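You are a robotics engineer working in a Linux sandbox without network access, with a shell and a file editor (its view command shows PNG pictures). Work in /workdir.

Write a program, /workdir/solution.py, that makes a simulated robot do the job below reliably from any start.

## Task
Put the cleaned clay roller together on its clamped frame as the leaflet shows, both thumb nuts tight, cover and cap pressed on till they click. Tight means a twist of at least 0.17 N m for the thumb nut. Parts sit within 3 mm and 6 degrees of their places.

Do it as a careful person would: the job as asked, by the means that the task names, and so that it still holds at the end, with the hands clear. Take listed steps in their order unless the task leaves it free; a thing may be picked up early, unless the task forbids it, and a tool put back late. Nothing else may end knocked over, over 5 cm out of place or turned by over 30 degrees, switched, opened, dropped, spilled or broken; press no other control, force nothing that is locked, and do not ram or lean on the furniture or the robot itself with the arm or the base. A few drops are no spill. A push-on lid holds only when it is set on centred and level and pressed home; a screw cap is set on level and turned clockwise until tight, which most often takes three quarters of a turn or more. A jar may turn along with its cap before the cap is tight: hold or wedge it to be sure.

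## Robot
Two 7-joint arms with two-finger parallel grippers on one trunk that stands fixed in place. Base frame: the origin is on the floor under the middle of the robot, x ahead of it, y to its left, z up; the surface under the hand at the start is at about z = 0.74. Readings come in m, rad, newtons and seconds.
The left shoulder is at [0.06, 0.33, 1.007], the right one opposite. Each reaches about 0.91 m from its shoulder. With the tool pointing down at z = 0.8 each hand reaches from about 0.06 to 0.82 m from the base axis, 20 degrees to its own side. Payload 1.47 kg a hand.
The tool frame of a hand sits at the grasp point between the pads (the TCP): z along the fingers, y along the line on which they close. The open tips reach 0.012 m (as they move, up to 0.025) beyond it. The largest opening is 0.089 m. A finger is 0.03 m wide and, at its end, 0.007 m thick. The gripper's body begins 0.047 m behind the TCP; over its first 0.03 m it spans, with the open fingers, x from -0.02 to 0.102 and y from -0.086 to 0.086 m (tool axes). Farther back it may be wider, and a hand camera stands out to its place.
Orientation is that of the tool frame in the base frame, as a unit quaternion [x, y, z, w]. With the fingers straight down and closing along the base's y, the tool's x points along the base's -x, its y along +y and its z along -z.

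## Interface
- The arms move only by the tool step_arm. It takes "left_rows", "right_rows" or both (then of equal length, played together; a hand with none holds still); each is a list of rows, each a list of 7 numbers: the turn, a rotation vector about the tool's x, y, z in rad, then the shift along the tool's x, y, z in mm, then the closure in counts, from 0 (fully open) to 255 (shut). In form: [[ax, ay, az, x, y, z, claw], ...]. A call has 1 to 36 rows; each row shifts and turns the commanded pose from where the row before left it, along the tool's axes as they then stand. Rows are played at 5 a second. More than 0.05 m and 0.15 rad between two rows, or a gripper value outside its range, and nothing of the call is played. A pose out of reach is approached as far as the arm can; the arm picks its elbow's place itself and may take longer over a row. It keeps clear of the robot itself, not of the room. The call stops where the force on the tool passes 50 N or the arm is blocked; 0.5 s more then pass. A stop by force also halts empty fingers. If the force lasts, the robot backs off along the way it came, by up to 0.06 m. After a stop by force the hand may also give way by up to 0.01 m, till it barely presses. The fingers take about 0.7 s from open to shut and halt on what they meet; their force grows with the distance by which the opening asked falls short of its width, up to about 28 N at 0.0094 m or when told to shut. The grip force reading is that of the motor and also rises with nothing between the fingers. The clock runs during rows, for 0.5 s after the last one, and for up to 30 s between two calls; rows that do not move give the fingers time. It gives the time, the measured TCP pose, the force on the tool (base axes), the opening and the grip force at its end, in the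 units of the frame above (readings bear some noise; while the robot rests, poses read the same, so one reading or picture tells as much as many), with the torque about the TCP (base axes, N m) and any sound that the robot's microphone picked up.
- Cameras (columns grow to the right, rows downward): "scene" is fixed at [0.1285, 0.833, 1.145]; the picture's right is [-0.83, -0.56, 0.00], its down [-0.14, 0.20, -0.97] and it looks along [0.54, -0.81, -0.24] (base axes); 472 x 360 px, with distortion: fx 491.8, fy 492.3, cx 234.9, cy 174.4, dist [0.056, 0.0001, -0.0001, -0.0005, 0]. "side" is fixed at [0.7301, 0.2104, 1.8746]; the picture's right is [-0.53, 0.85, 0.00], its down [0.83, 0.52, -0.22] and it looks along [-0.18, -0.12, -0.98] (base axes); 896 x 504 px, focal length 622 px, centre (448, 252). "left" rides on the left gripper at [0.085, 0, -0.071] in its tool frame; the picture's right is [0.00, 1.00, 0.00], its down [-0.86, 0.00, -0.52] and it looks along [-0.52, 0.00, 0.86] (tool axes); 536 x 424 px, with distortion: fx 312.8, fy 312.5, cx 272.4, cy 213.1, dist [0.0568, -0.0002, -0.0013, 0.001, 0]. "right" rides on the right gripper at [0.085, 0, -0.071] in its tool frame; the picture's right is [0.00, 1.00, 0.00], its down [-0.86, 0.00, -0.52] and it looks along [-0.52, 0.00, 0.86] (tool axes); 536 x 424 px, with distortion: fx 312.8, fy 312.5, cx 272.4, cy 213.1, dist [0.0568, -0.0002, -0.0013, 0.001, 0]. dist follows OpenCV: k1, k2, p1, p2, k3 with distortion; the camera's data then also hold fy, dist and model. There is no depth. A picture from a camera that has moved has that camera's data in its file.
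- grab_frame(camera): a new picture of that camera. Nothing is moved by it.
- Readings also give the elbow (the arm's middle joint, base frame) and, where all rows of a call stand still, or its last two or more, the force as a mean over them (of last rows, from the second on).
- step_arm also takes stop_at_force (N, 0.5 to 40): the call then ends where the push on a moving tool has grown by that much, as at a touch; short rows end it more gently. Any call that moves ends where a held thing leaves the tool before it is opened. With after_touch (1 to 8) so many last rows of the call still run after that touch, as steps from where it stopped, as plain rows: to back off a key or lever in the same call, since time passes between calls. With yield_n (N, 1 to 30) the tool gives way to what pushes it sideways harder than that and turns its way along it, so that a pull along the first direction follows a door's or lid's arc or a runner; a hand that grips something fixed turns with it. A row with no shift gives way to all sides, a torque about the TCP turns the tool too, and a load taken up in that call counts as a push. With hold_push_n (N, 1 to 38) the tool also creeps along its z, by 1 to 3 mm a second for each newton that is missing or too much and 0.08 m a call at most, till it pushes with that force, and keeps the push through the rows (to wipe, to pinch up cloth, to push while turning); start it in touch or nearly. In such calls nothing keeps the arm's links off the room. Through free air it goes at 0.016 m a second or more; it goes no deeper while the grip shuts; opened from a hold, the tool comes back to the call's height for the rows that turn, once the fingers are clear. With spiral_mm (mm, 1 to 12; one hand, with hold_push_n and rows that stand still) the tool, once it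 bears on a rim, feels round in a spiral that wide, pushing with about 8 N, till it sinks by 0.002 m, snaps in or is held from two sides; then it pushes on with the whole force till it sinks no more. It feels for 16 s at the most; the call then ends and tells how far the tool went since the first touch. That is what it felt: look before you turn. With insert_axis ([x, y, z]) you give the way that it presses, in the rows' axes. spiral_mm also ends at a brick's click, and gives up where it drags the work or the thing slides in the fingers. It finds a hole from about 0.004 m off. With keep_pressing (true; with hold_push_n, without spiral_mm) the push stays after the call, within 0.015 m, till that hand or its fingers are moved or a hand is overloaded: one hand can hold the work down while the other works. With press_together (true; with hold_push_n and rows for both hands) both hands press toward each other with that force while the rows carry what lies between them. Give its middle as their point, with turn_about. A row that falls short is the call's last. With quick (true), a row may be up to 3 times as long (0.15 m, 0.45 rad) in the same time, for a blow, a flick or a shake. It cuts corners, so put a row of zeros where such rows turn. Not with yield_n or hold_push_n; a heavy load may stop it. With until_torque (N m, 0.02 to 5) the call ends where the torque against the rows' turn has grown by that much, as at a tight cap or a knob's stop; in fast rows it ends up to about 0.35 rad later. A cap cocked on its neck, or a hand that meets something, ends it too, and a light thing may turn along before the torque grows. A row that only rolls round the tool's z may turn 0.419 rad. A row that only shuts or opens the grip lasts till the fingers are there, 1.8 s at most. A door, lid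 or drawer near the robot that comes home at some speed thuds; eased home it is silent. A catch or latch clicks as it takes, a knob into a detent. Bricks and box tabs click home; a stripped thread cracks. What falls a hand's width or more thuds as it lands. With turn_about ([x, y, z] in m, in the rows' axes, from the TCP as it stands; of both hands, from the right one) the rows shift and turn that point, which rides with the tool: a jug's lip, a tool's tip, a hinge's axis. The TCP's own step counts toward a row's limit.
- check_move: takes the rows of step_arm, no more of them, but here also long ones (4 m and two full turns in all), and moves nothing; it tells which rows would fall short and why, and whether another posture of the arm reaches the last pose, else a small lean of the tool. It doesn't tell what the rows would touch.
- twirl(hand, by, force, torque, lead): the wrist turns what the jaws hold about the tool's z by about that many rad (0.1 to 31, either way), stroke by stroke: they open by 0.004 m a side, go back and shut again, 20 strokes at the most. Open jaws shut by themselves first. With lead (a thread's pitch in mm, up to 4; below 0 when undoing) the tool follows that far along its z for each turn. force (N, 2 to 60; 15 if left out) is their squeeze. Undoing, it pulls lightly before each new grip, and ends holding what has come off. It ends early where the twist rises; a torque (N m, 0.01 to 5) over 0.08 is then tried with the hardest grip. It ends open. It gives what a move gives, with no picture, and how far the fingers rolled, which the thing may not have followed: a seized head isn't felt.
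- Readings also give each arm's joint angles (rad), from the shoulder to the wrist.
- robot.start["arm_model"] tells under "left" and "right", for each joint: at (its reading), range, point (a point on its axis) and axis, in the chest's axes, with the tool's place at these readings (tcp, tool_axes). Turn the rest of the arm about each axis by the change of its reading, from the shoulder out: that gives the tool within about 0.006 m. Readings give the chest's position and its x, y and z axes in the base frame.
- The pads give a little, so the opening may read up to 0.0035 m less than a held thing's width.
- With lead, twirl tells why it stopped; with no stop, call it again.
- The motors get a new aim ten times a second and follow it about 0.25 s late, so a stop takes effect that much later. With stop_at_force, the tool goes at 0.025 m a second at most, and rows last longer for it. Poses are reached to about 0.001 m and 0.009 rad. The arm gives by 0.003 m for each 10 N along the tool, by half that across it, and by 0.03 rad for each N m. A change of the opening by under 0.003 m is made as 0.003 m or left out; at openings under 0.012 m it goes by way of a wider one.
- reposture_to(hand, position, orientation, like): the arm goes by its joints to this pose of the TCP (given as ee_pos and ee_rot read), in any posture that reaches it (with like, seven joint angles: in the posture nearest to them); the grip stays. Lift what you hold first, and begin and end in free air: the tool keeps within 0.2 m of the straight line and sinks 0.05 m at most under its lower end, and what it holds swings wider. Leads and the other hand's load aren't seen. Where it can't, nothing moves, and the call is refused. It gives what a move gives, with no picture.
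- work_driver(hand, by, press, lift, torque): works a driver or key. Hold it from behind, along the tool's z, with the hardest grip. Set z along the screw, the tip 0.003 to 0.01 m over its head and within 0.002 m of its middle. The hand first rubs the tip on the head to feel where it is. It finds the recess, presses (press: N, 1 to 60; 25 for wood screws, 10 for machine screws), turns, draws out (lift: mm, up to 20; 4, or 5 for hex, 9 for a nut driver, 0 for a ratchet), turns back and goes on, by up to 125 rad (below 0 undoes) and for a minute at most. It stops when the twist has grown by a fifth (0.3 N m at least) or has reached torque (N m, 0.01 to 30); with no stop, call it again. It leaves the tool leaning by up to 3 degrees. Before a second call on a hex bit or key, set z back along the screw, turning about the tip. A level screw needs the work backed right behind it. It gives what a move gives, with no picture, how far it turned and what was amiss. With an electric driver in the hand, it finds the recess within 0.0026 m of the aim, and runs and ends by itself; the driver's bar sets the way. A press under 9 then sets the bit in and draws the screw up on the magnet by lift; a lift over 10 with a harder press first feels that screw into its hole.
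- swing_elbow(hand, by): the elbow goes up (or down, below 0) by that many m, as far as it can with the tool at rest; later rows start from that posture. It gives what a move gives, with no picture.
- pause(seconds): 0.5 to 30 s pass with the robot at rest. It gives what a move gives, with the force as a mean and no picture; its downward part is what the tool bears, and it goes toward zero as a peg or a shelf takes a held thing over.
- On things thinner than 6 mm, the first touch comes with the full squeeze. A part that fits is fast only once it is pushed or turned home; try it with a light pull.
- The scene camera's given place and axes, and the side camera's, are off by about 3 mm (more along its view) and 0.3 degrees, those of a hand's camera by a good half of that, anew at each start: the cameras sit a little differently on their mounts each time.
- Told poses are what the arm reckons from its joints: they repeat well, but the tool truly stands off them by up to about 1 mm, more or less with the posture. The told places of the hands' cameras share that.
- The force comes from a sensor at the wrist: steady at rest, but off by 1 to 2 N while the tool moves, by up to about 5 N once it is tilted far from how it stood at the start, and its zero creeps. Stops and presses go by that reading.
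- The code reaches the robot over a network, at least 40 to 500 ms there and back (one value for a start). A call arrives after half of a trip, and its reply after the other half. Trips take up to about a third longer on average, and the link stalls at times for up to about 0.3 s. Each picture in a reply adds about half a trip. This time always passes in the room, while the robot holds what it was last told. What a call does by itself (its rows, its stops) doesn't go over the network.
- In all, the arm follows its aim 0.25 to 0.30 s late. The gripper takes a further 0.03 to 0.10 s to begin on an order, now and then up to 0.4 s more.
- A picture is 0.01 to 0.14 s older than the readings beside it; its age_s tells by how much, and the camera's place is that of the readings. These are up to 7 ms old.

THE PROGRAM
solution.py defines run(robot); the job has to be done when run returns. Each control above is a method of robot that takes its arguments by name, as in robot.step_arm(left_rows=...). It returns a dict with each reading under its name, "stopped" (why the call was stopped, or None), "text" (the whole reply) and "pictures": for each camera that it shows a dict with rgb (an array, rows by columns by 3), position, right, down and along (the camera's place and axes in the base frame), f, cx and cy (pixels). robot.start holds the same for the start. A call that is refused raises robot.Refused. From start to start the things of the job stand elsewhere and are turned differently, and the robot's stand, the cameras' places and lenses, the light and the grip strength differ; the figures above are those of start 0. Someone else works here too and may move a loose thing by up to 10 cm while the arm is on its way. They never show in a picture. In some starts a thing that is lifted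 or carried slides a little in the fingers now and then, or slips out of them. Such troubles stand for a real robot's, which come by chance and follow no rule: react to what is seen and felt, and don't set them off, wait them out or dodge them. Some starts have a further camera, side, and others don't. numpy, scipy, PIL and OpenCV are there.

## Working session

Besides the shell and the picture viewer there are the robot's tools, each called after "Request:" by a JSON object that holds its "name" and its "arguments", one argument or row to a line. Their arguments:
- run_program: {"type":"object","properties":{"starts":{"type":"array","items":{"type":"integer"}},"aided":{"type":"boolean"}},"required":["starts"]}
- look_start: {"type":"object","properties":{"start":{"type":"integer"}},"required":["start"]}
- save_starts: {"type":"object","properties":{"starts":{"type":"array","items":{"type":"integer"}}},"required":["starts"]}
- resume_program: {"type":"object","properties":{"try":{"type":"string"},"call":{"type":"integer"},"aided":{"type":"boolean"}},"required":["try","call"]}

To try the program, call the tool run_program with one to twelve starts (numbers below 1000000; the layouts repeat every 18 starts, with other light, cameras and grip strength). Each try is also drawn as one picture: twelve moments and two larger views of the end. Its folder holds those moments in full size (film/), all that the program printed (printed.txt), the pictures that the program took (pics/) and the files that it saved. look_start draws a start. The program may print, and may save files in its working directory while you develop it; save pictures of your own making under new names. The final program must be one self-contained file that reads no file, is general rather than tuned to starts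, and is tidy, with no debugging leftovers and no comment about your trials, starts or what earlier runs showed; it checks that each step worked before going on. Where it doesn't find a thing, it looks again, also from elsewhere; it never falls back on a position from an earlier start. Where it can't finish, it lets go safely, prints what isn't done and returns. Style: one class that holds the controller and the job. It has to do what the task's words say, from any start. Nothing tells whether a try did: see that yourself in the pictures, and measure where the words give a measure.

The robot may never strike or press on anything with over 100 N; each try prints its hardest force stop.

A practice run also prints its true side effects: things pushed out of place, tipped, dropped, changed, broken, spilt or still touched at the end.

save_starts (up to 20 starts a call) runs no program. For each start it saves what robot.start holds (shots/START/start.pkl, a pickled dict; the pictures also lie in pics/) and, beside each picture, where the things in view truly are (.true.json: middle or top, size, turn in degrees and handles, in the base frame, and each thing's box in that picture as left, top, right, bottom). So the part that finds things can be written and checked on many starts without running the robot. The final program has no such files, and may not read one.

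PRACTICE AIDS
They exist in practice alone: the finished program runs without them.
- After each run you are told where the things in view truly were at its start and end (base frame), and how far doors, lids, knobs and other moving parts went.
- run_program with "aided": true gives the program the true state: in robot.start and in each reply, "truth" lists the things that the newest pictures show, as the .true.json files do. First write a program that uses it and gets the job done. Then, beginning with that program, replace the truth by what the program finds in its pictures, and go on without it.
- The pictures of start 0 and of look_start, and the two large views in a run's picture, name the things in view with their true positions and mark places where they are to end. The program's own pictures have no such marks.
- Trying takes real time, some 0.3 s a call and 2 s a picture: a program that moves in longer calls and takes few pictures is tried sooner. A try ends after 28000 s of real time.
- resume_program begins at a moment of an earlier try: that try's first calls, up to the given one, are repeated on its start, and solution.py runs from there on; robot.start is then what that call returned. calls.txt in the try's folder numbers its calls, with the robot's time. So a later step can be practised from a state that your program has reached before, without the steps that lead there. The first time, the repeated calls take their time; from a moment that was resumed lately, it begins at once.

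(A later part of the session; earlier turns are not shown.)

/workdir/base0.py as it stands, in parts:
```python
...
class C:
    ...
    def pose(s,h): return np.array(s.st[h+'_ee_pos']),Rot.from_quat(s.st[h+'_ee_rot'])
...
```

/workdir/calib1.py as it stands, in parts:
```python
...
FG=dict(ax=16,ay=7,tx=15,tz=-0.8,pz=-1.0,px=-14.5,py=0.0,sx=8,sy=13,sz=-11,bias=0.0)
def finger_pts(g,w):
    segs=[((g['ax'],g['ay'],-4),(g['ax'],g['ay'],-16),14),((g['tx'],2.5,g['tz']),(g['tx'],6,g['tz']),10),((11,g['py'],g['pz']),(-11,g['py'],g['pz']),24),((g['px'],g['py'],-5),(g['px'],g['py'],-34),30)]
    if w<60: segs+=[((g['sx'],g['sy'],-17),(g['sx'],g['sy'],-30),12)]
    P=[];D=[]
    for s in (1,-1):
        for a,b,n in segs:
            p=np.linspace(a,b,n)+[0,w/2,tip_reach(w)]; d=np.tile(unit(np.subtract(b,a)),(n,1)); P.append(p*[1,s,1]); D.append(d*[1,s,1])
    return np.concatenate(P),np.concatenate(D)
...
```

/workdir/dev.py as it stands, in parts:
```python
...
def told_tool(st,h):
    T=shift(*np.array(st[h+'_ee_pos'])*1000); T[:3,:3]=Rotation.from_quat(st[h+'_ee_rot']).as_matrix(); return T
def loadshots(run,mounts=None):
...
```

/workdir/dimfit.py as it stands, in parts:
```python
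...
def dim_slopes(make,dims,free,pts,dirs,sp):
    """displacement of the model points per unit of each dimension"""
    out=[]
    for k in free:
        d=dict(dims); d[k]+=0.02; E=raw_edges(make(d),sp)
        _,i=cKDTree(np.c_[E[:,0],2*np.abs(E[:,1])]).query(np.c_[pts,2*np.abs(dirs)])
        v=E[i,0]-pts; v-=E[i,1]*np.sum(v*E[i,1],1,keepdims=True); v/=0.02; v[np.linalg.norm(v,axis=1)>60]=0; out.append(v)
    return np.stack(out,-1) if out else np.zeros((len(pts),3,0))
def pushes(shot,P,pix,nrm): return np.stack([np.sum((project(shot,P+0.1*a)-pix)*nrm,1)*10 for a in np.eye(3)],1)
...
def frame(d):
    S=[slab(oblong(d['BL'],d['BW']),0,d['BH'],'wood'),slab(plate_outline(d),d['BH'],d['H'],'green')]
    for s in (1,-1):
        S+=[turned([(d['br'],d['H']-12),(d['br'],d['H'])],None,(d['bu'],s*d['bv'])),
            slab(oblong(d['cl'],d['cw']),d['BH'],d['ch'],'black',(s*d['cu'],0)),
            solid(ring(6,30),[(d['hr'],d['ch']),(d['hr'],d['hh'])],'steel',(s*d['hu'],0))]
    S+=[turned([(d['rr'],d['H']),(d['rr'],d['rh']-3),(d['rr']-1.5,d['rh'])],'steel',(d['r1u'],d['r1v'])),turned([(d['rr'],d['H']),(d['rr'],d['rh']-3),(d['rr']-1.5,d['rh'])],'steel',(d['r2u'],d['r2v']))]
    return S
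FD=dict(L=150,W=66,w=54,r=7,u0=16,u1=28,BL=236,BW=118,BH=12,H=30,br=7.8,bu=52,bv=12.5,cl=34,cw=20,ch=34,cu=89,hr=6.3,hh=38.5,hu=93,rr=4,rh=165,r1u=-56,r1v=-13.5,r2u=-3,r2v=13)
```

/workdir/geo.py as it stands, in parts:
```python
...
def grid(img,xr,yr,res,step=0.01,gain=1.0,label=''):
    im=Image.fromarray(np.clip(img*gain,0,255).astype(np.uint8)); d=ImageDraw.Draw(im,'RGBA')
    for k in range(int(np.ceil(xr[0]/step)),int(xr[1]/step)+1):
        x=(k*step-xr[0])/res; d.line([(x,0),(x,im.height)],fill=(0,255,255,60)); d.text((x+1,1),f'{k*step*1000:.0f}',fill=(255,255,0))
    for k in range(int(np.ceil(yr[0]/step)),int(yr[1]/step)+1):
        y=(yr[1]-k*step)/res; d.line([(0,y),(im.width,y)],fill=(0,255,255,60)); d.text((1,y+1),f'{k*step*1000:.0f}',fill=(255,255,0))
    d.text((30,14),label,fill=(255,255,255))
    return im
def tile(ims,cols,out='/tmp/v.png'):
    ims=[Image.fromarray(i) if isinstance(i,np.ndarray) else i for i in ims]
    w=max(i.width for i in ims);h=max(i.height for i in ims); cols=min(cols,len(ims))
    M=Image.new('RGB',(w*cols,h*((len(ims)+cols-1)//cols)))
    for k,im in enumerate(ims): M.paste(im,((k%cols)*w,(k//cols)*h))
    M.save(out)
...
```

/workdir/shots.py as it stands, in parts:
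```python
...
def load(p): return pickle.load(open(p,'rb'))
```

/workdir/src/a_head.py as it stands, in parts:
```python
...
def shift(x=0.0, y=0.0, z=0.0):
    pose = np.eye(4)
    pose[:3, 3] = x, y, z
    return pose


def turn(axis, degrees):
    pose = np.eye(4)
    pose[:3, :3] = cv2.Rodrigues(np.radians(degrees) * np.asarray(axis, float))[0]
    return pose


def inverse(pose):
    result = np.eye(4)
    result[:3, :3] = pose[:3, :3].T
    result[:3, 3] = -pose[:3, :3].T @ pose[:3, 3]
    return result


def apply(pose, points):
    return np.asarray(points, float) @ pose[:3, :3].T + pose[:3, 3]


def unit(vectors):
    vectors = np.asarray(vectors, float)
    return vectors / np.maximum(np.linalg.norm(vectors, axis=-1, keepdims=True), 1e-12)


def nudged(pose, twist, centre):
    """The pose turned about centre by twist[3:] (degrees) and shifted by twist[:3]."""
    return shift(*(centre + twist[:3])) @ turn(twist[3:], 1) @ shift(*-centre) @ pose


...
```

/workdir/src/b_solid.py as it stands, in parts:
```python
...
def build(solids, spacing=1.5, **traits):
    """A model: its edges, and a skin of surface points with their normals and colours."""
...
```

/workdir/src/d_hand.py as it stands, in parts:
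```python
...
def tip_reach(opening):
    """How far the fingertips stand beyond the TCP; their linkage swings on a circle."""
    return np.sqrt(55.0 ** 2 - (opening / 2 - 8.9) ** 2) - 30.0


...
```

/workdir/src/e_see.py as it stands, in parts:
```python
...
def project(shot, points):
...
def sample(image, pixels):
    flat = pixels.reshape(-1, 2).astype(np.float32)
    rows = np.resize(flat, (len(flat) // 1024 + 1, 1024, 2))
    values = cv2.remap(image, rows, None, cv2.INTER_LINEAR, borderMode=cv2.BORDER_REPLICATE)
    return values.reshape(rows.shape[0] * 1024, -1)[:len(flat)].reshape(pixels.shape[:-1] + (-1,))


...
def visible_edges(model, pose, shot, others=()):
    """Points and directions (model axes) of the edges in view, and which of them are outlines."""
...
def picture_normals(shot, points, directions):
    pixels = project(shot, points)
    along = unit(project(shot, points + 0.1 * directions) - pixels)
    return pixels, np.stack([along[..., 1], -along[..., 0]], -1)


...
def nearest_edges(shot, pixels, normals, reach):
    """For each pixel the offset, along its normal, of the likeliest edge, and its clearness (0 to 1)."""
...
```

View /tmp/v.png

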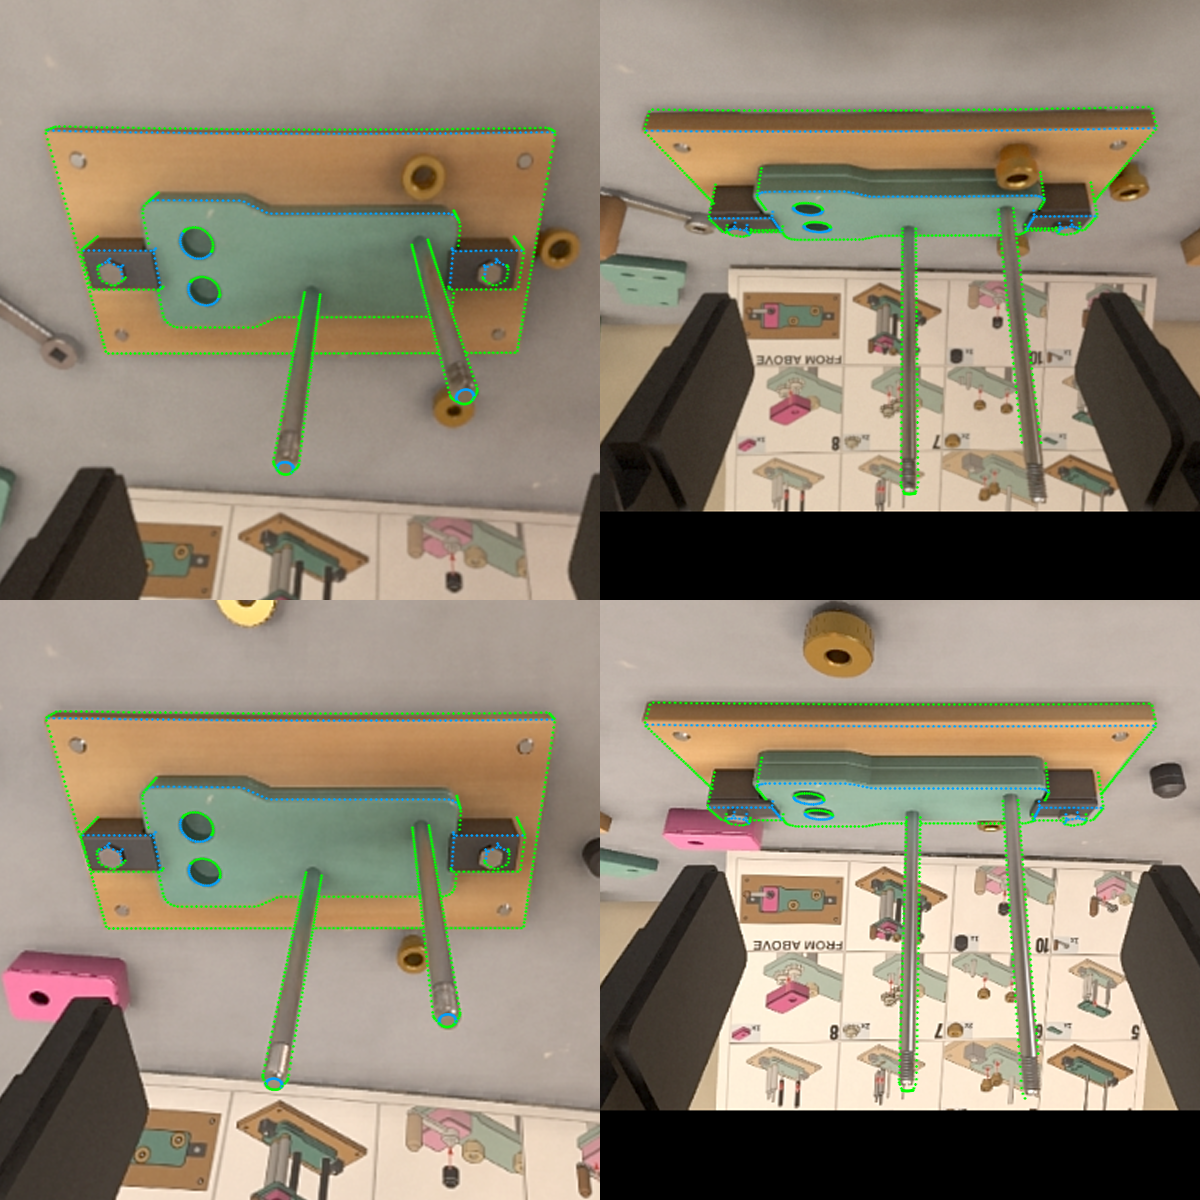

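```bash
cd /workdir; cat > calib2.py <<'E'
from calib1 import *
import sys
init={'007_start0':(596,44.6),'007_start6':(493,-55),'007_start24':(493,-55)}
G=[]
for r in init:
    S=loadshots(r)
    for h in ('left','right'):
        G.append(Record(r=r,h=h,shots=[s for s in S if s.hand==h],T=shift(*init[r],740)@turn(Z,-90),m=np.zeros(6),f=np.zeros(6)))
for g in G:
    for s in g.shots: s.off=np.zeros(3)
def mount(x): return nudged(CAMERA_MOUNT,x,CAMERA_MOUNT[:3,3])
def cam_jac(s,P,pu):
    R=s.tool[:3,:3]; return np.c_[-pu@R,-np.radians(np.cross(P-s.pose[:3,3],pu))@R]
dims=dict(FD); free=[k for k in FD]; fg=dict(FG); ff=['ax','ay','tz','pz','px','py','sy']
nd=len(free); nf=len(ff); N=nd+nf+12*len(G)+3*sum(len(g.shots) for g in G)
for it,reach in enumerate((9,7,5,4,3,3,2,2,1.5,1.5,1.5)):
    m=build(frame(dims),2.5); H=np.zeros((N,N)); b=np.zeros(N); k=0; rep=[]
    for gi,g in enumerate(G):
        im=nd+nf+12*gi; T=nudged(g.T,g.f,g.T[:3,3]); fr=[];gr=[]
        for s in g.shots:
            io=nd+nf+12*len(G)+3*k; k+=1; s.pose=shift(*s.off)@s.tool@mount(g.m)
            sg=0.15 if s.tag!='tilt' else 0.3
            H[io:io+3,io:io+3]+=np.eye(3)/sg**2; b[io:io+3]-=s.off/sg**2
            p,d,o=visible_edges(m,T,s); P=apply(T,p)
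            if len(p)>8:
                pix,nrm=picture_normals(s,P,d@T[:3,:3].T); off,cl=nearest_edges(s,pix,nrm,reach); pu=pushes(s,P,pix,nrm)
                J=np.zeros((len(p),N))
                if it>2: J[:,:nd]=np.einsum('ni,nik->nk',pu@T[:3,:3],dim_slopes(frame,dims,free,p,d,2.5))
                J[:,im:im+6]=cam_jac(s,P,pu); J[:,im+6:im+9]=pu; J[:,im+9:im+12]=np.radians(np.cross(P-T[:3,3],pu)); J[:,io:io+3]=-pu
                w=cl/(1+(off/(reach/2))**2)**2*400/len(p); H+=J.T@(J*w[:,None]); b+=J.T@(w*off); gr.append(np.median(np.abs(off[cl>.5])))
            tool=shift(*s.off)@s.tool; p,d=finger_pts(fg,s.opening); P=apply(tool,p); pix,nrm=picture_normals(s,P,d@tool[:3,:3].T); off,cl=nearest_edges(s,pix,nrm,max(reach,2)); pu=pushes(s,P,pix,nrm)
            cl=cl*np.all((pix>4)&(pix<[531,419]),1)
            J=np.zeros((len(p),N)); J[:,im:im+6]=cam_jac(s,P,pu)
            for i,key in enumerate(ff):
                f2=dict(fg); f2[key]+=1; J[:,nd+i]=np.sum((finger_pts(f2,s.opening)[0]-p)@tool[:3,:3].T*pu,1)
            w=cl/(1+(off/(reach/2))**2)**2*100/len(p)*(it>1); H+=J.T@(J*w[:,None]); b+=J.T@(w*off); fr.append(np.median(np.abs(off[cl>.5])))
        sg=np.array([1.5,1.5,1.5,.3,.3,.3,20,20,.5,.1,.1,5]); H[im:im+12,im:im+12]+=np.diag(1/sg**2); b[im:im+12]-=np.r_[g.m,g.f]/sg**2
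        rep.append((np.array(gr),np.array(fr)))
    H[:nd+nf,:nd+nf]+=np.eye(nd+nf); b[:nd]-=[dims[k]-FD[k] for k in free]; b[nd:nd+nf]-=[fg[k]-FG[k] for k in ff]
    x=np.linalg.solve(H,b); k=0
    for i,key in enumerate(free): dims[key]+=x[i]
    for i,key in enumerate(ff): fg[key]+=x[nd+i]
    for gi,g in enumerate(G):
        im=nd+nf+12*gi; g.m+=x[im:im+6]; g.f+=x[im+6:im+12]
        for s in g.shots:
            io=nd+nf+12*len(G)+3*k; k+=1; s.off+=x[io:io+3]
sd=np.sqrt(np.diag(np.linalg.inv(H)))
print(' '.join(f'{k}={dims[k]:.2f}' for k in free)); print(' '.join(f'{k}={fg[k]:.2f}({sd[nd+i]:.2f})' for i,k in enumerate(ff)))
for g,r in zip(G,rep):
    print(g.r,g.h,'mount',g.m,'frame',g.T[:3,3]+g.f[:3],g.f[3:],'offs',np.array([s.off for s in g.shots]).std(0)); print('   ',r[0],r[1])
pickle.dump((dims,fg,[(g.r,g.h,g.m) for g in G]),open('calib2.pkl','wb'))
E
time python3 calib2.py
```

```text
L=151.52 W=65.45 w=53.51 r=6.72 u0=16.39 u1=28.71 BL=239.87 BW=119.12 BH=10.38 H=28.90 br=8.08 bu=51.22 bv=12.47 cl=34.33 cw=19.91 ch=32.89 cu=88.48 hr=6.10 hh=37.59 hu=91.96 rr=3.90 rh=165.20 r1u=-57.75 r1v=-12.77 r2u=-3.68 r2v=13.14
ax=15.98(0.11) ay=6.86(0.06) tz=-1.14(0.22) pz=-0.93(0.25) px=-14.64(0.10) py=0.06(0.03) sy=13.79(0.05)
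007_start0 left mount [ 1.92 -0.51 -2.12 -0.2   0.01 -0.04] frame [595.07  44.12 740.04] [ 0.11 -0.09  0.01] offs [0.07 0.13 0.09]
    [0.25 0.29 0.33 0.31 0.26 0.29 0.24 0.23 0.23 0.28 0.33 0.48] [0.11 0.1  0.11 0.17 0.21 0.1  0.1  0.08 0.11 0.12 0.11 0.1 ]
007_start0 right mount [-0.94 -0.87  1.99 -0.11 -0.01 -0.24] frame [594.3   45.27 740.57] [ 0.14 -0.04  0.14] offs [0.17 0.49 0.06]
    [0.26 0.27 0.26 0.3  0.3  0.29 0.27 0.28 0.27 0.25 0.33 0.48] [0.17 0.11 0.22 0.12 0.15 0.12 0.12 0.14 0.14 0.12 0.11 0.14]
007_start6 left mount [ 0.29  0.45  0.78 -0.07 -0.01 -0.02] frame [494.14 -56.58 740.13] [0.03 0.04 0.04] offs [0.13 0.12 0.09]
    [0.18 0.28 0.35 0.39 0.26 0.29 0.18 0.16 0.17 0.29 0.25 0.44] [0.09 0.11 0.12 0.16 0.15 0.1  0.1  0.12 0.08 0.1  0.12 0.1 ]
007_start6 right mount [-1.95  0.25 -0.38 -0.3  -0.1   0.05] frame [494.57 -55.27 739.79] [ 0.13 -0.03  0.04] offs [0.08 0.11 0.08]
    [0.22 0.28 0.3  0.43 0.35 0.3  0.23 0.22 0.23 0.25 0.31 0.32] [0.17 0.16 0.26 0.13 0.18 0.11 0.1  0.13 0.14 0.14 0.12 0.14]
007_start24 left mount [-0.03 -0.07 -1.86 -0.07 -0.21  0.12] frame [495.38 -55.48 740.64] [ 0.07 -0.11  0.01] offs [0.09 0.11 0.09]
    [0.24 0.27 0.35 0.34 0.24 0.3  0.17 0.18 0.17 0.23 0.27 0.37] [0.07 0.07 0.13 0.15 0.15 0.06 0.16 0.13 0.07 0.12 0.07 0.09]
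007_start24 right mount [-1.75  0.65 -0.19 -0.1  -0.16 -0.07] frame [494.89 -55.72 740.2 ] [ 0.02 -0.1   0.07] offs [0.07 0.09 0.05]
    [0.19 0.28 0.29 0.39 0.33 0.28 0.25 0.25 0.25 0.27 0.26 0.38] [0.15 0.14 0.26 0.14 0.15 0.11 0.1  0.08 0.15 0.16 0.14 0.16]
real	2m38.077s
user	3m42.619s
sys	0m0.825s
```

```bash
cd /workdir; cat >> src/e_see.py <<'E'


def finger_outline(opening):
    """Points and directions (tool axes) along the straight outlines of both fingers."""
    lines = [((16, 6.85, -4), (16, 6.85, -16)), ((15, 2.5, -1.15), (15, 6, -1.15)),
             ((11, 0.05, -0.95), (-11, 0.05, -0.95)), ((-14.65, 0.05, -5), (-14.65, 0.05, -34))]
    base = np.array([0, opening / 2, tip_reach(opening)])
    points = np.concatenate([np.linspace(a, b, 16) + base for a, b in lines])
    directions = np.repeat([unit(np.subtract(b, a)) for a, b in lines], 16, axis=0)
    return (np.concatenate([points, points * (1, -1, 1)]),
            np.concatenate([directions, directions * (1, -1, 1)]))


def calibrate(shots):
    """The camera's true seat on the hand, from where the fingers show in its pictures."""
    spread = np.array([1.5, 1.5, 1.5, 0.15, 0.15, 0.15])
    outlines = [finger_outline(shot.opening) for shot in shots]

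    def seat(state):
        return nudged(CAMERA_MOUNT, state * spread, CAMERA_MOUNT[:3, 3])

    def misfit(state, marks):
        camera = Record(pose=seat(state), lens=shots[0].lens, dist=shots[0].dist)
        return np.concatenate([np.sum((project(camera, points) - found) * normals, 1) * weight
                               for points, found, normals, weight in marks])

    state = np.zeros(6)
    for reach in (14, 9, 5, 3, 2):
        camera, marks = Record(pose=seat(state), lens=shots[0].lens, dist=shots[0].dist), []
        for shot, (points, directions) in zip(shots, outlines):
            pixels, normals = picture_normals(camera, points, directions)
            offsets, clearness = nearest_edges(shot, pixels, normals, reach)
            found = pixels + offsets[:, None] * normals
            sides = [sample(shot.rgb, found + side * normals).max(1) for side in (-2.5, 2.5)]
            dark_on_light = np.minimum(*sides) < 0.6 * np.maximum(*sides)
            marks.append((points, found, normals, clearness * dark_on_light))
        state = least_squares(lambda x: np.r_[misfit(x, marks), x * np.sqrt(len(shots)) * 0.5], state,
                              loss='soft_l1' if reach > 5 else 'cauchy', f_scale=reach / 3).x
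    return seat(state)
E
cat > calib3.py <<'E'
from dev import *
np.set_printoptions(precision=2,suppress=True,linewidth=170)
dims,fg,ms=pickle.load(open('calib2.pkl','rb'))
def cmp(A,B):
    # error that the mount difference makes at the fingertips and 130 mm beyond
    E=A@inverse(B); return [apply(E,p)-p for p in (np.array([0,0,20.]),np.array([0,0,150.]))]
for r,h,m in ms:
    S=[s for s in loadshots(r,{'left':CAMERA_MOUNT,'right':CAMERA_MOUNT}) if s.hand==h]
    ref=nudged(CAMERA_MOUNT,m,CAMERA_MOUNT[:3,3])
    print(r,h,*cmp(calibrate(S[:3]),ref),'| all',*cmp(calibrate(S),ref))
for r in ('003_start0','006_start0','005_start0'):
    S=loadshots(r,{'left':CAMERA_MOUNT,'right':CAMERA_MOUNT})
    pickle.dump({h:nudged(CAMERA_MOUNT,m,CAMERA_MOUNT[:3,3]) for rr,h,m in ms if rr=='007_start0'},open(f'runs/{r}/mounts.pkl','wb'))
    print(r,[cmp(calibrate([s for s in S if s.hand==h][:8]),pickle.load(open(f'runs/{r}/mounts.pkl','rb'))[h])[0] for h in ('left','right')])
E
python3 calib3.py; python3 -c "
from dev import *
from geo import grid
def orth(s,o,ex,ey,xr,yr,res,gain=1.3,label=''):
    xs=np.arange(xr[0],xr[1],res); ys=np.arange(yr[1],yr[0],-res)
    uv=project(s,np.array(o)+xs[None,:,None]*ex+ys[:,None,None]*ey).astype(np.float32)
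    im=cv2.remap(s.raw,uv[...,0],uv[...,1],cv2.INTER_CUBIC)
    return grid((255*(im/255.)**0.7),np.array(xr)/1000,np.array(yr)/1000,res/1000,0.005,1,label)
S=loadshots('006_start0'); ims=[]
for i,h in ((3,'left'),(8,'left'),(23,'right'),(36,'right')):
    T=told_tool(S[i].st,h); w=S[i].st[h+'_opening']*1000
    ims.append(orth(S[i],apply(T,[0,0,tip_reach(w)]),T[:3,1],-T[:3,2],(-20,20),(-15,20),0.09,label=str(i)))
S=loadshots('003_start0')
for i,c in ((29,(681,303)),(30,(681,303)),(29,(677,370)),(30,(677,370))):
    d=unit(np.r_[np.array(c)-S[i].pose[:2,3],0]); ims.append(orth(S[i],[*c,746],np.cross(d,Z),Z,(-20,20),(110,172),0.09,label=str(i)))
tile(ims,4)
"

```

```text
007_start0 left [ 0.02  0.   -0.05] [ 0.11 -0.08 -0.05] | all [ 0.02 -0.02 -0.01] [ 0.03 -0.05 -0.01]
007_start0 right [-0.01  0.01  0.04] [ 0.12 -0.27  0.04] | all [ 0.02  0.02 -0.02] [ 0.12 -0.27 -0.02]
007_start6 left [-0.02 -0.01  0.01] [-0.02 -0.03  0.01] | all [-0.03 -0.01  0.02] [-0.12 -0.08  0.02]
007_start6 right [-0.05 -0.02  0.06] [ 0.2  -0.24  0.06] | all [ 0.03  0.   -0.03] [ 0.27 -0.21 -0.04]
007_start24 left [ 0.01 -0.01 -0.01] [ 0.18  0.09 -0.01] | all [-0.06 -0.01 -0.02] [-0.4   0.05 -0.02]
007_start24 right [ 0.   -0.02  0.06] [ 0.42 -0.22  0.06] | all [ 0.07 -0.   -0.05] [ 0.48 -0.19 -0.06]
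003_start0 [array([ 0.05, -0.01, -0.02]), array([-0.02,  0.01,  0.03])]
006_start0 [array([ 0.4 ,  0.04, -0.58]), array([-0.01,  0.01,  0.03])]
005_start0 [array([-0.07,  0.01,  0.09]), array([-0.03,  0.02, -0.  ])]
```

View /tmp/v.png

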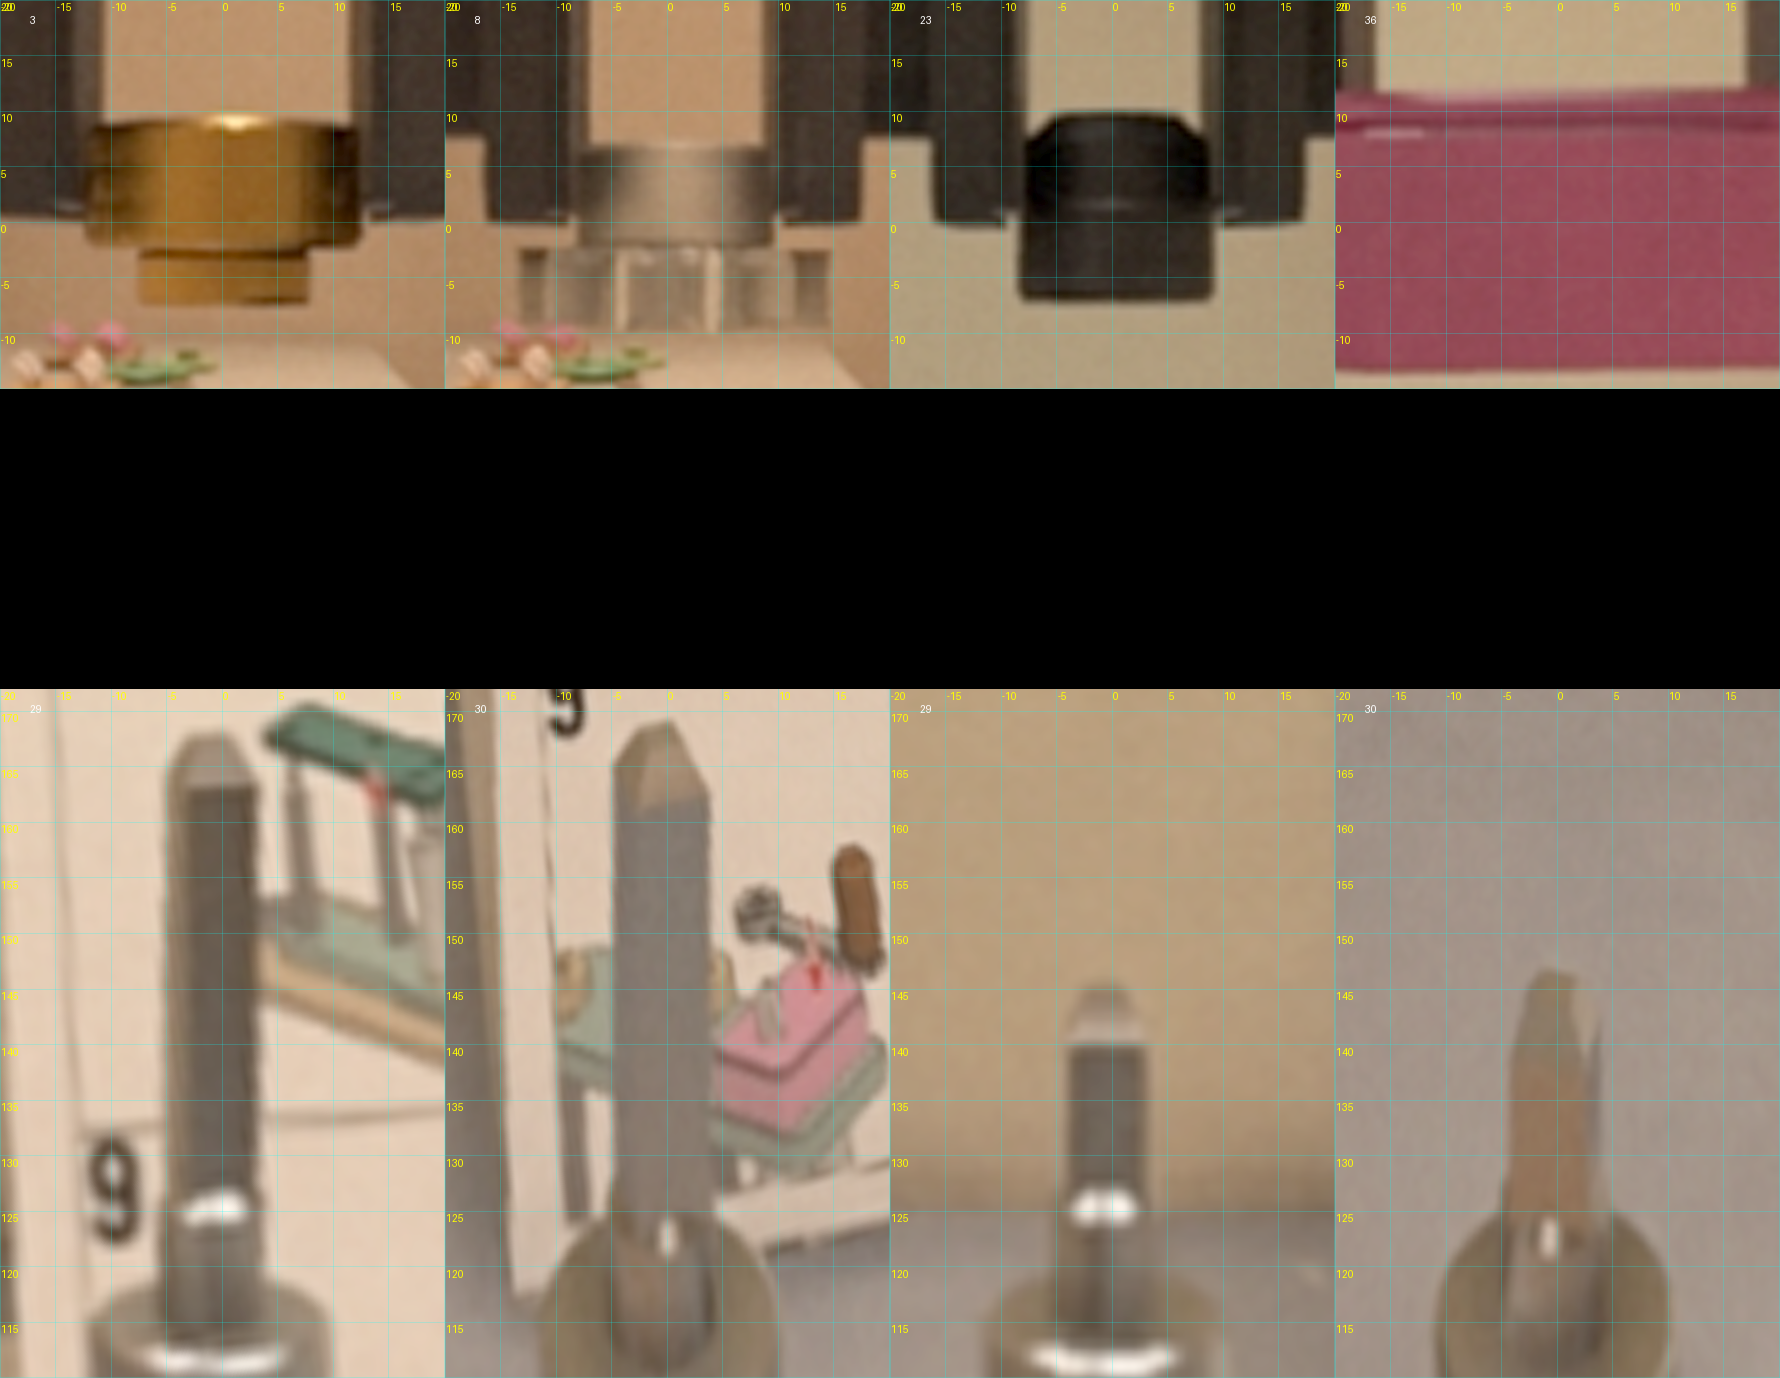

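```bash
cd /workdir && ls -la . src runs && cat src/a_head.py src/b_solid.py src/d_hand.py
```

```text
.:
total 80
drwxr-xr-x  7 agent agent 4096 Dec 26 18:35 .
drwxr-xr-x 22 root  root  4096 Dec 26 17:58 ..
-rw-r--r--  1 agent agent 2664 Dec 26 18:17 base0.py
-rw-r--r--  1 agent agent 1500 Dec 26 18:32 calib1.py
-rw-r--r--  1 agent agent 1523 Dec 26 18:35 calib2.pkl
-rw-r--r--  1 agent agent 3384 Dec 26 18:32 calib2.py
-rw-r--r--  1 agent agent  932 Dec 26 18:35 calib3.py
-rw-r--r--  1 agent agent 2179 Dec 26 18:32 dev.py
-rw-r--r--  1 agent agent 3913 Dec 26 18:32 dimfit.py
-rw-r--r--  1 agent agent 2496 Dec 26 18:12 geo.py
-rw-r--r--  1 agent agent 1048 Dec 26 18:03 mont.py
drwxr-xr-x  2 agent agent 4096 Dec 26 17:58 pics
drwxr-xr-x  9 agent agent 4096 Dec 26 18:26 runs
drwxr-xr-x 26 agent agent 4096 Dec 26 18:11 shots
-rw-r--r--  1 agent agent  725 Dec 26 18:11 shots.py
-rw-r--r--  1 agent agent 1022 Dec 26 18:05 show.py
-rw-r--r--  1 agent agent 4045 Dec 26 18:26 solution.py
drwxr-xr-x  2 agent agent 4096 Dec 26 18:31 src
drwxr-xr-x  3 agent agent 4096 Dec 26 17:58 start0
-rw-r--r--  1 agent agent  672 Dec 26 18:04 truth_all.py

runs:
total 36
drwxr-xr-x 9 agent agent 4096 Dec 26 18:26 .
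drwxr-xr-x 7 agent agent 4096 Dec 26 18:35 ..
drwxr-xr-x 4 agent agent 4096 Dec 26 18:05 002_start0
drwxr-xr-x 4 agent agent 4096 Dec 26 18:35 003_start0
drwxr-xr-x 4 agent agent 4096 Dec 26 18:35 005_start0
drwxr-xr-x 4 agent agent 4096 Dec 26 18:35 006_start0
drwxr-xr-x 4 agent agent 4096 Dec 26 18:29 007_start0
drwxr-xr-x 4 agent agent 4096 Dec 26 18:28 007_start24
drwxr-xr-x 4 agent agent 4096 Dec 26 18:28 007_start6

src:
total 36
drwxr-xr-x 2 agent agent 4096 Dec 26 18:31 .
drwxr-xr-x 7 agent agent 4096 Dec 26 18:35 ..
-rw-r--r-- 1 agent agent 2442 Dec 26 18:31 a_head.py
-rw-r--r-- 1 agent agent 4643 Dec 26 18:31 b_solid.py
-rw-r--r-- 1 agent agent 1845 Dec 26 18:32 d_hand.py
-rw-r--r-- 1 agent agent 9831 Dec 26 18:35 e_see.py
"""Assembles the clay roller on its clamped frame, in the order of the leaflet.

The hand cameras find each part by fitting a model of its edges to their pictures.
Grasps and paths are planned against these models and the arms' reach, and every
part is set in by feel and checked before the next one is fetched.

Lengths are in mm, angles in degrees unless named otherwise, poses are 4 x 4 matrices.
"""
import itertools
from types import SimpleNamespace as Record

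import cv2
import numpy as np
from scipy.optimize import least_squares
from scipy.spatial.transform import Rotation

X, Y, Z = np.eye(3)


# ---------------------------------------------------------------- poses

def shift(x=0.0, y=0.0, z=0.0):
    pose = np.eye(4)
    pose[:3, 3] = x, y, z
    return pose


def turn(axis, degrees):
    pose = np.eye(4)
    pose[:3, :3] = cv2.Rodrigues(np.radians(degrees) * np.asarray(axis, float))[0]
    return pose


def inverse(pose):
    result = np.eye(4)
    result[:3, :3] = pose[:3, :3].T
    result[:3, 3] = -pose[:3, :3].T @ pose[:3, 3]
    return result


def apply(pose, points):
    return np.asarray(points, float) @ pose[:3, :3].T + pose[:3, 3]


def unit(vectors):
    vectors = np.asarray(vectors, float)
    return vectors / np.maximum(np.linalg.norm(vectors, axis=-1, keepdims=True), 1e-12)


def nudged(pose, twist, centre):
    """The pose turned about centre by twist[3:] (degrees) and shifted by twist[:3]."""
    return shift(*(centre + twist[:3])) @ turn(twist[3:], 1) @ shift(*-centre) @ pose


def spin_between(a, b):
    """Rotation vector (rad, in the axes of a) that turns pose a into pose b."""
    return Rotation.from_matrix(a[:3, :3].T @ b[:3, :3]).as_rotvec()


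def angle_between(a, b):
    return np.degrees(np.linalg.norm(spin_between(a, b)))


def distance(a, b):
    return np.linalg.norm(a[:3, 3] - b[:3, 3])


def blend(a, b, share):
    pose = a @ turn(spin_between(a, b), np.degrees(share))
    pose[:3, 3] = a[:3, 3] + share * (b[:3, 3] - a[:3, 3])
    return pose


def heading(pose):
    return np.degrees(np.arctan2(pose[1, 0], pose[0, 0]))


def lean(pose):
    return np.degrees(np.arccos(np.clip(pose[2, 2], -1, 1)))


def wrapped(degrees, period=360):
    return (degrees + period / 2) % period - period / 2


def downward(yaw=0.0, pitch=0.0):
    """Tool axes with the fingers down, then pitched away from the camera and turned by yaw."""
    return turn(Z, yaw) @ turn(Y, 180 - pitch)


# ---------------------------------------------------------------- solid models

def ring(corners, start=0.0):
    angles = np.radians(start) + np.arange(corners) * 2 * np.pi / corners
    return np.c_[np.cos(angles), np.sin(angles)]


def oblong(length, width, radius=0.0):
    """Outline of a rectangle with rounded corners."""
    arc = ring(24)[:7 if radius else 1] * radius
    points = []
    for quarter, (sx, sy) in enumerate(((1, 1), (-1, 1), (-1, -1), (1, -1))):
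        centre = sx * (length / 2 - radius), sy * (width / 2 - radius)
        points += list(arc @ turn(Z, 90 * quarter)[:2, :2].T + centre)
    return np.array(points)


def solid(outline, profile, colour=None, at=(0, 0)):
    """An outline stacked along z by a profile of (scale, z); without a colour it is a hole."""
    outline = np.asarray(outline, float)
    dense = np.concatenate([np.linspace(a, b, 40, endpoint=False)
                            for a, b in zip(outline, np.roll(outline, -1, 0))])
    angles = np.linspace(-np.pi, np.pi, 1441)
    radii = np.interp(angles, np.arctan2(dense[:, 1], dense[:, 0]), np.hypot(*dense.T),
                      period=2 * np.pi)
    return Record(outline=outline, profile=np.array(profile, float), colour=colour,
                  at=np.array(at, float), radii=radii)


def turned(profile, colour=None, at=(0, 0)):
    return solid(ring(40), profile, colour, at)


def slab(outline, bottom, top, colour=None, at=(0, 0)):
    return solid(outline, [(1, bottom), (1, top)], colour, at)


def within(body, points):
    scale, height = body.profile.T
    result = (points[:, 2] > height[0]) & (points[:, 2] < height[-1])
    x, y = (points[result, :2] - body.at).T
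    rim = body.radii[np.rint((np.arctan2(y, x) + np.pi) * 720 / np.pi).astype(int)]
    result[result] = np.hypot(x, y) < rim * np.interp(points[result, 2], height, scale)
    return result


def inside(solids, points):
    flat = points.reshape(-1, 3)
    filled = np.zeros(len(flat), bool)
    for body in solids:
        if body.colour:
            filled |= within(body, flat)
    for body in solids:
        if not body.colour:
            filled[filled] = ~within(body, flat[filled])
    return filled.reshape(points.shape[:-1])


def edges_of(body, spacing):
    """Rows of (point, direction, normal on one side, normal on the other) along all edges."""
    rings = np.array([np.c_[body.outline * scale + body.at, np.full(len(body.outline), z)]
                      for scale, z in body.profile])
    along = np.roll(rings, -1, 1) - rings
    rise = np.diff(rings + along / 2, axis=0)
    faces = unit(np.cross(along[:-1] + along[1:], rise)) * (1 if body.colour else -1)
    caps = np.tile(Z, (1, len(body.outline), 1))
    stacked = np.concatenate([-caps, faces, caps])
    level = np.stack([rings, along, stacked[:-1], stacked[1:]], -2).reshape(-1, 4, 3)
    upright = np.stack([rings[:-1], np.diff(rings, axis=0), np.roll(faces, 1, 1), faces], -2)
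    lines = np.concatenate([level, upright.reshape(-1, 4, 3)])
    lengths = np.linalg.norm(lines[:, 1], axis=1)
    counts = np.ceil(lengths / spacing).astype(int)
    rows = np.repeat(lines, counts, axis=0)
    rows[:, 0] += rows[:, 1] * np.concatenate([(np.arange(n) + 0.5) / n for n in counts if n])[:, None]
    rows[:, 1] = unit(rows[:, 1])
    return rows


def build(solids, spacing=1.5, **traits):
    """A model: its edges, and a skin of surface points with their normals and colours."""
    edges = np.concatenate([edges_of(body, spacing) for body in solids])
    outward = unit(edges[:, 2] + edges[:, 3])
    edges = edges[~inside(solids, edges[:, 0] + 0.3 * outward)
                  & inside(solids, edges[:, 0] - 0.3 * outward)]
    low, high = edges[:, 0].min(0), edges[:, 0].max(0)
    axes = [np.linspace(a + 0.4, b - 0.4, int((b - a) / spacing) + 2) for a, b in zip(low, high)]
    grid = np.stack(np.meshgrid(*axes, indexing='ij'), -1).reshape(-1, 3)
    grid = grid[inside(solids, grid)]
    around = np.concatenate([np.eye(3), -np.eye(3)])
    bare = ~inside(solids, grid[:, None] + spacing * around)
    skin, normals = grid[bare.any(1)], unit(bare[bare.any(1)] @ around)
    colours = np.empty(len(skin), object)
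    for body in solids:
        if body.colour:
            colours[within(body, skin)] = body.colour
    sharp = np.sum(edges[:, 2] * edges[:, 3], 1) < 0.85
    return Record(solids=solids, edges=edges, sharp=sharp, skin=skin, normals=normals,
                  colours=colours, cloud=np.concatenate([skin, edges[sharp, 0]]),
                  low=low, high=high, centre=(low + high) / 2,
                  radius=np.linalg.norm(high - low) / 2, **traits)


# ---------------------------------------------------------------- the hand

OPEN = 88.8
CAMERA_MOUNT = shift(85.0, 0, -70.5) @ turn(Y, -31.13) @ turn(Z, 90)


def tip_reach(opening):
    """How far the fingertips stand beyond the TCP; their linkage swings on a circle."""
    return np.sqrt(55.0 ** 2 - (opening / 2 - 8.9) ** 2) - 30.0


def hand_boxes(opening):
    """Boxes (low corner, high corner) in tool axes that enclose the hand; the pads come first."""
    w, tip = opening / 2, tip_reach(opening)
    finger = [((-16, w, tip - 40), (16, w + 7, tip)),
              ((-9, w + 7, tip - 42), (9, w + 13, tip - 10)),
              ((-15, min(w + 3, 16), -50), (15, w + 20, tip - 40)),
              ((-8, w + 20, tip - 60), (8, w + 34, tip - 46)),
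              ((-8, w + 20, tip - 100), (8, min(w + 53, 88), tip - 58))]
    boxes = []
    for (x0, y0, z0), (x1, y1, z1) in finger:
        boxes += [((x0, y0, z0), (x1, y1, z1)), ((x0, -y1, z0), (x1, -y0, z1))]
    boxes += [((-25, -55, -80), (34, 55, -46)), ((-32, -55, -120), (36, 55, -80)),
              ((-38, -55, -180), (38, 55, -120)), ((-59, -18, -121), (-30, 18, -79)),
              ((36, -6, -128), (76, 6, -94)), ((73, -16, -102), (113, 16, -64))]
    return np.array(boxes, float)


def box_gaps(boxes, points):
    """Signed distance from each box (rows) to each point (columns)."""
    beyond = np.maximum(boxes[:, None, 0] - points, points - boxes[:, None, 1])
    return np.linalg.norm(np.maximum(beyond, 0), axis=2) + np.minimum(beyond.max(2), 0)


def behind_boxes(boxes, eye, points):
    """Which points a box hides from the eye."""
    rays = points - eye
    spans = (boxes[:, :, None] - eye) / np.where(np.abs(rays) < 1e-9, 1e-9, rays)
    enter, leave = spans.min(1).max(2), spans.max(1).min(2)
    return ((enter < leave) & (enter > 0) & (enter < 1)).any(0)
```

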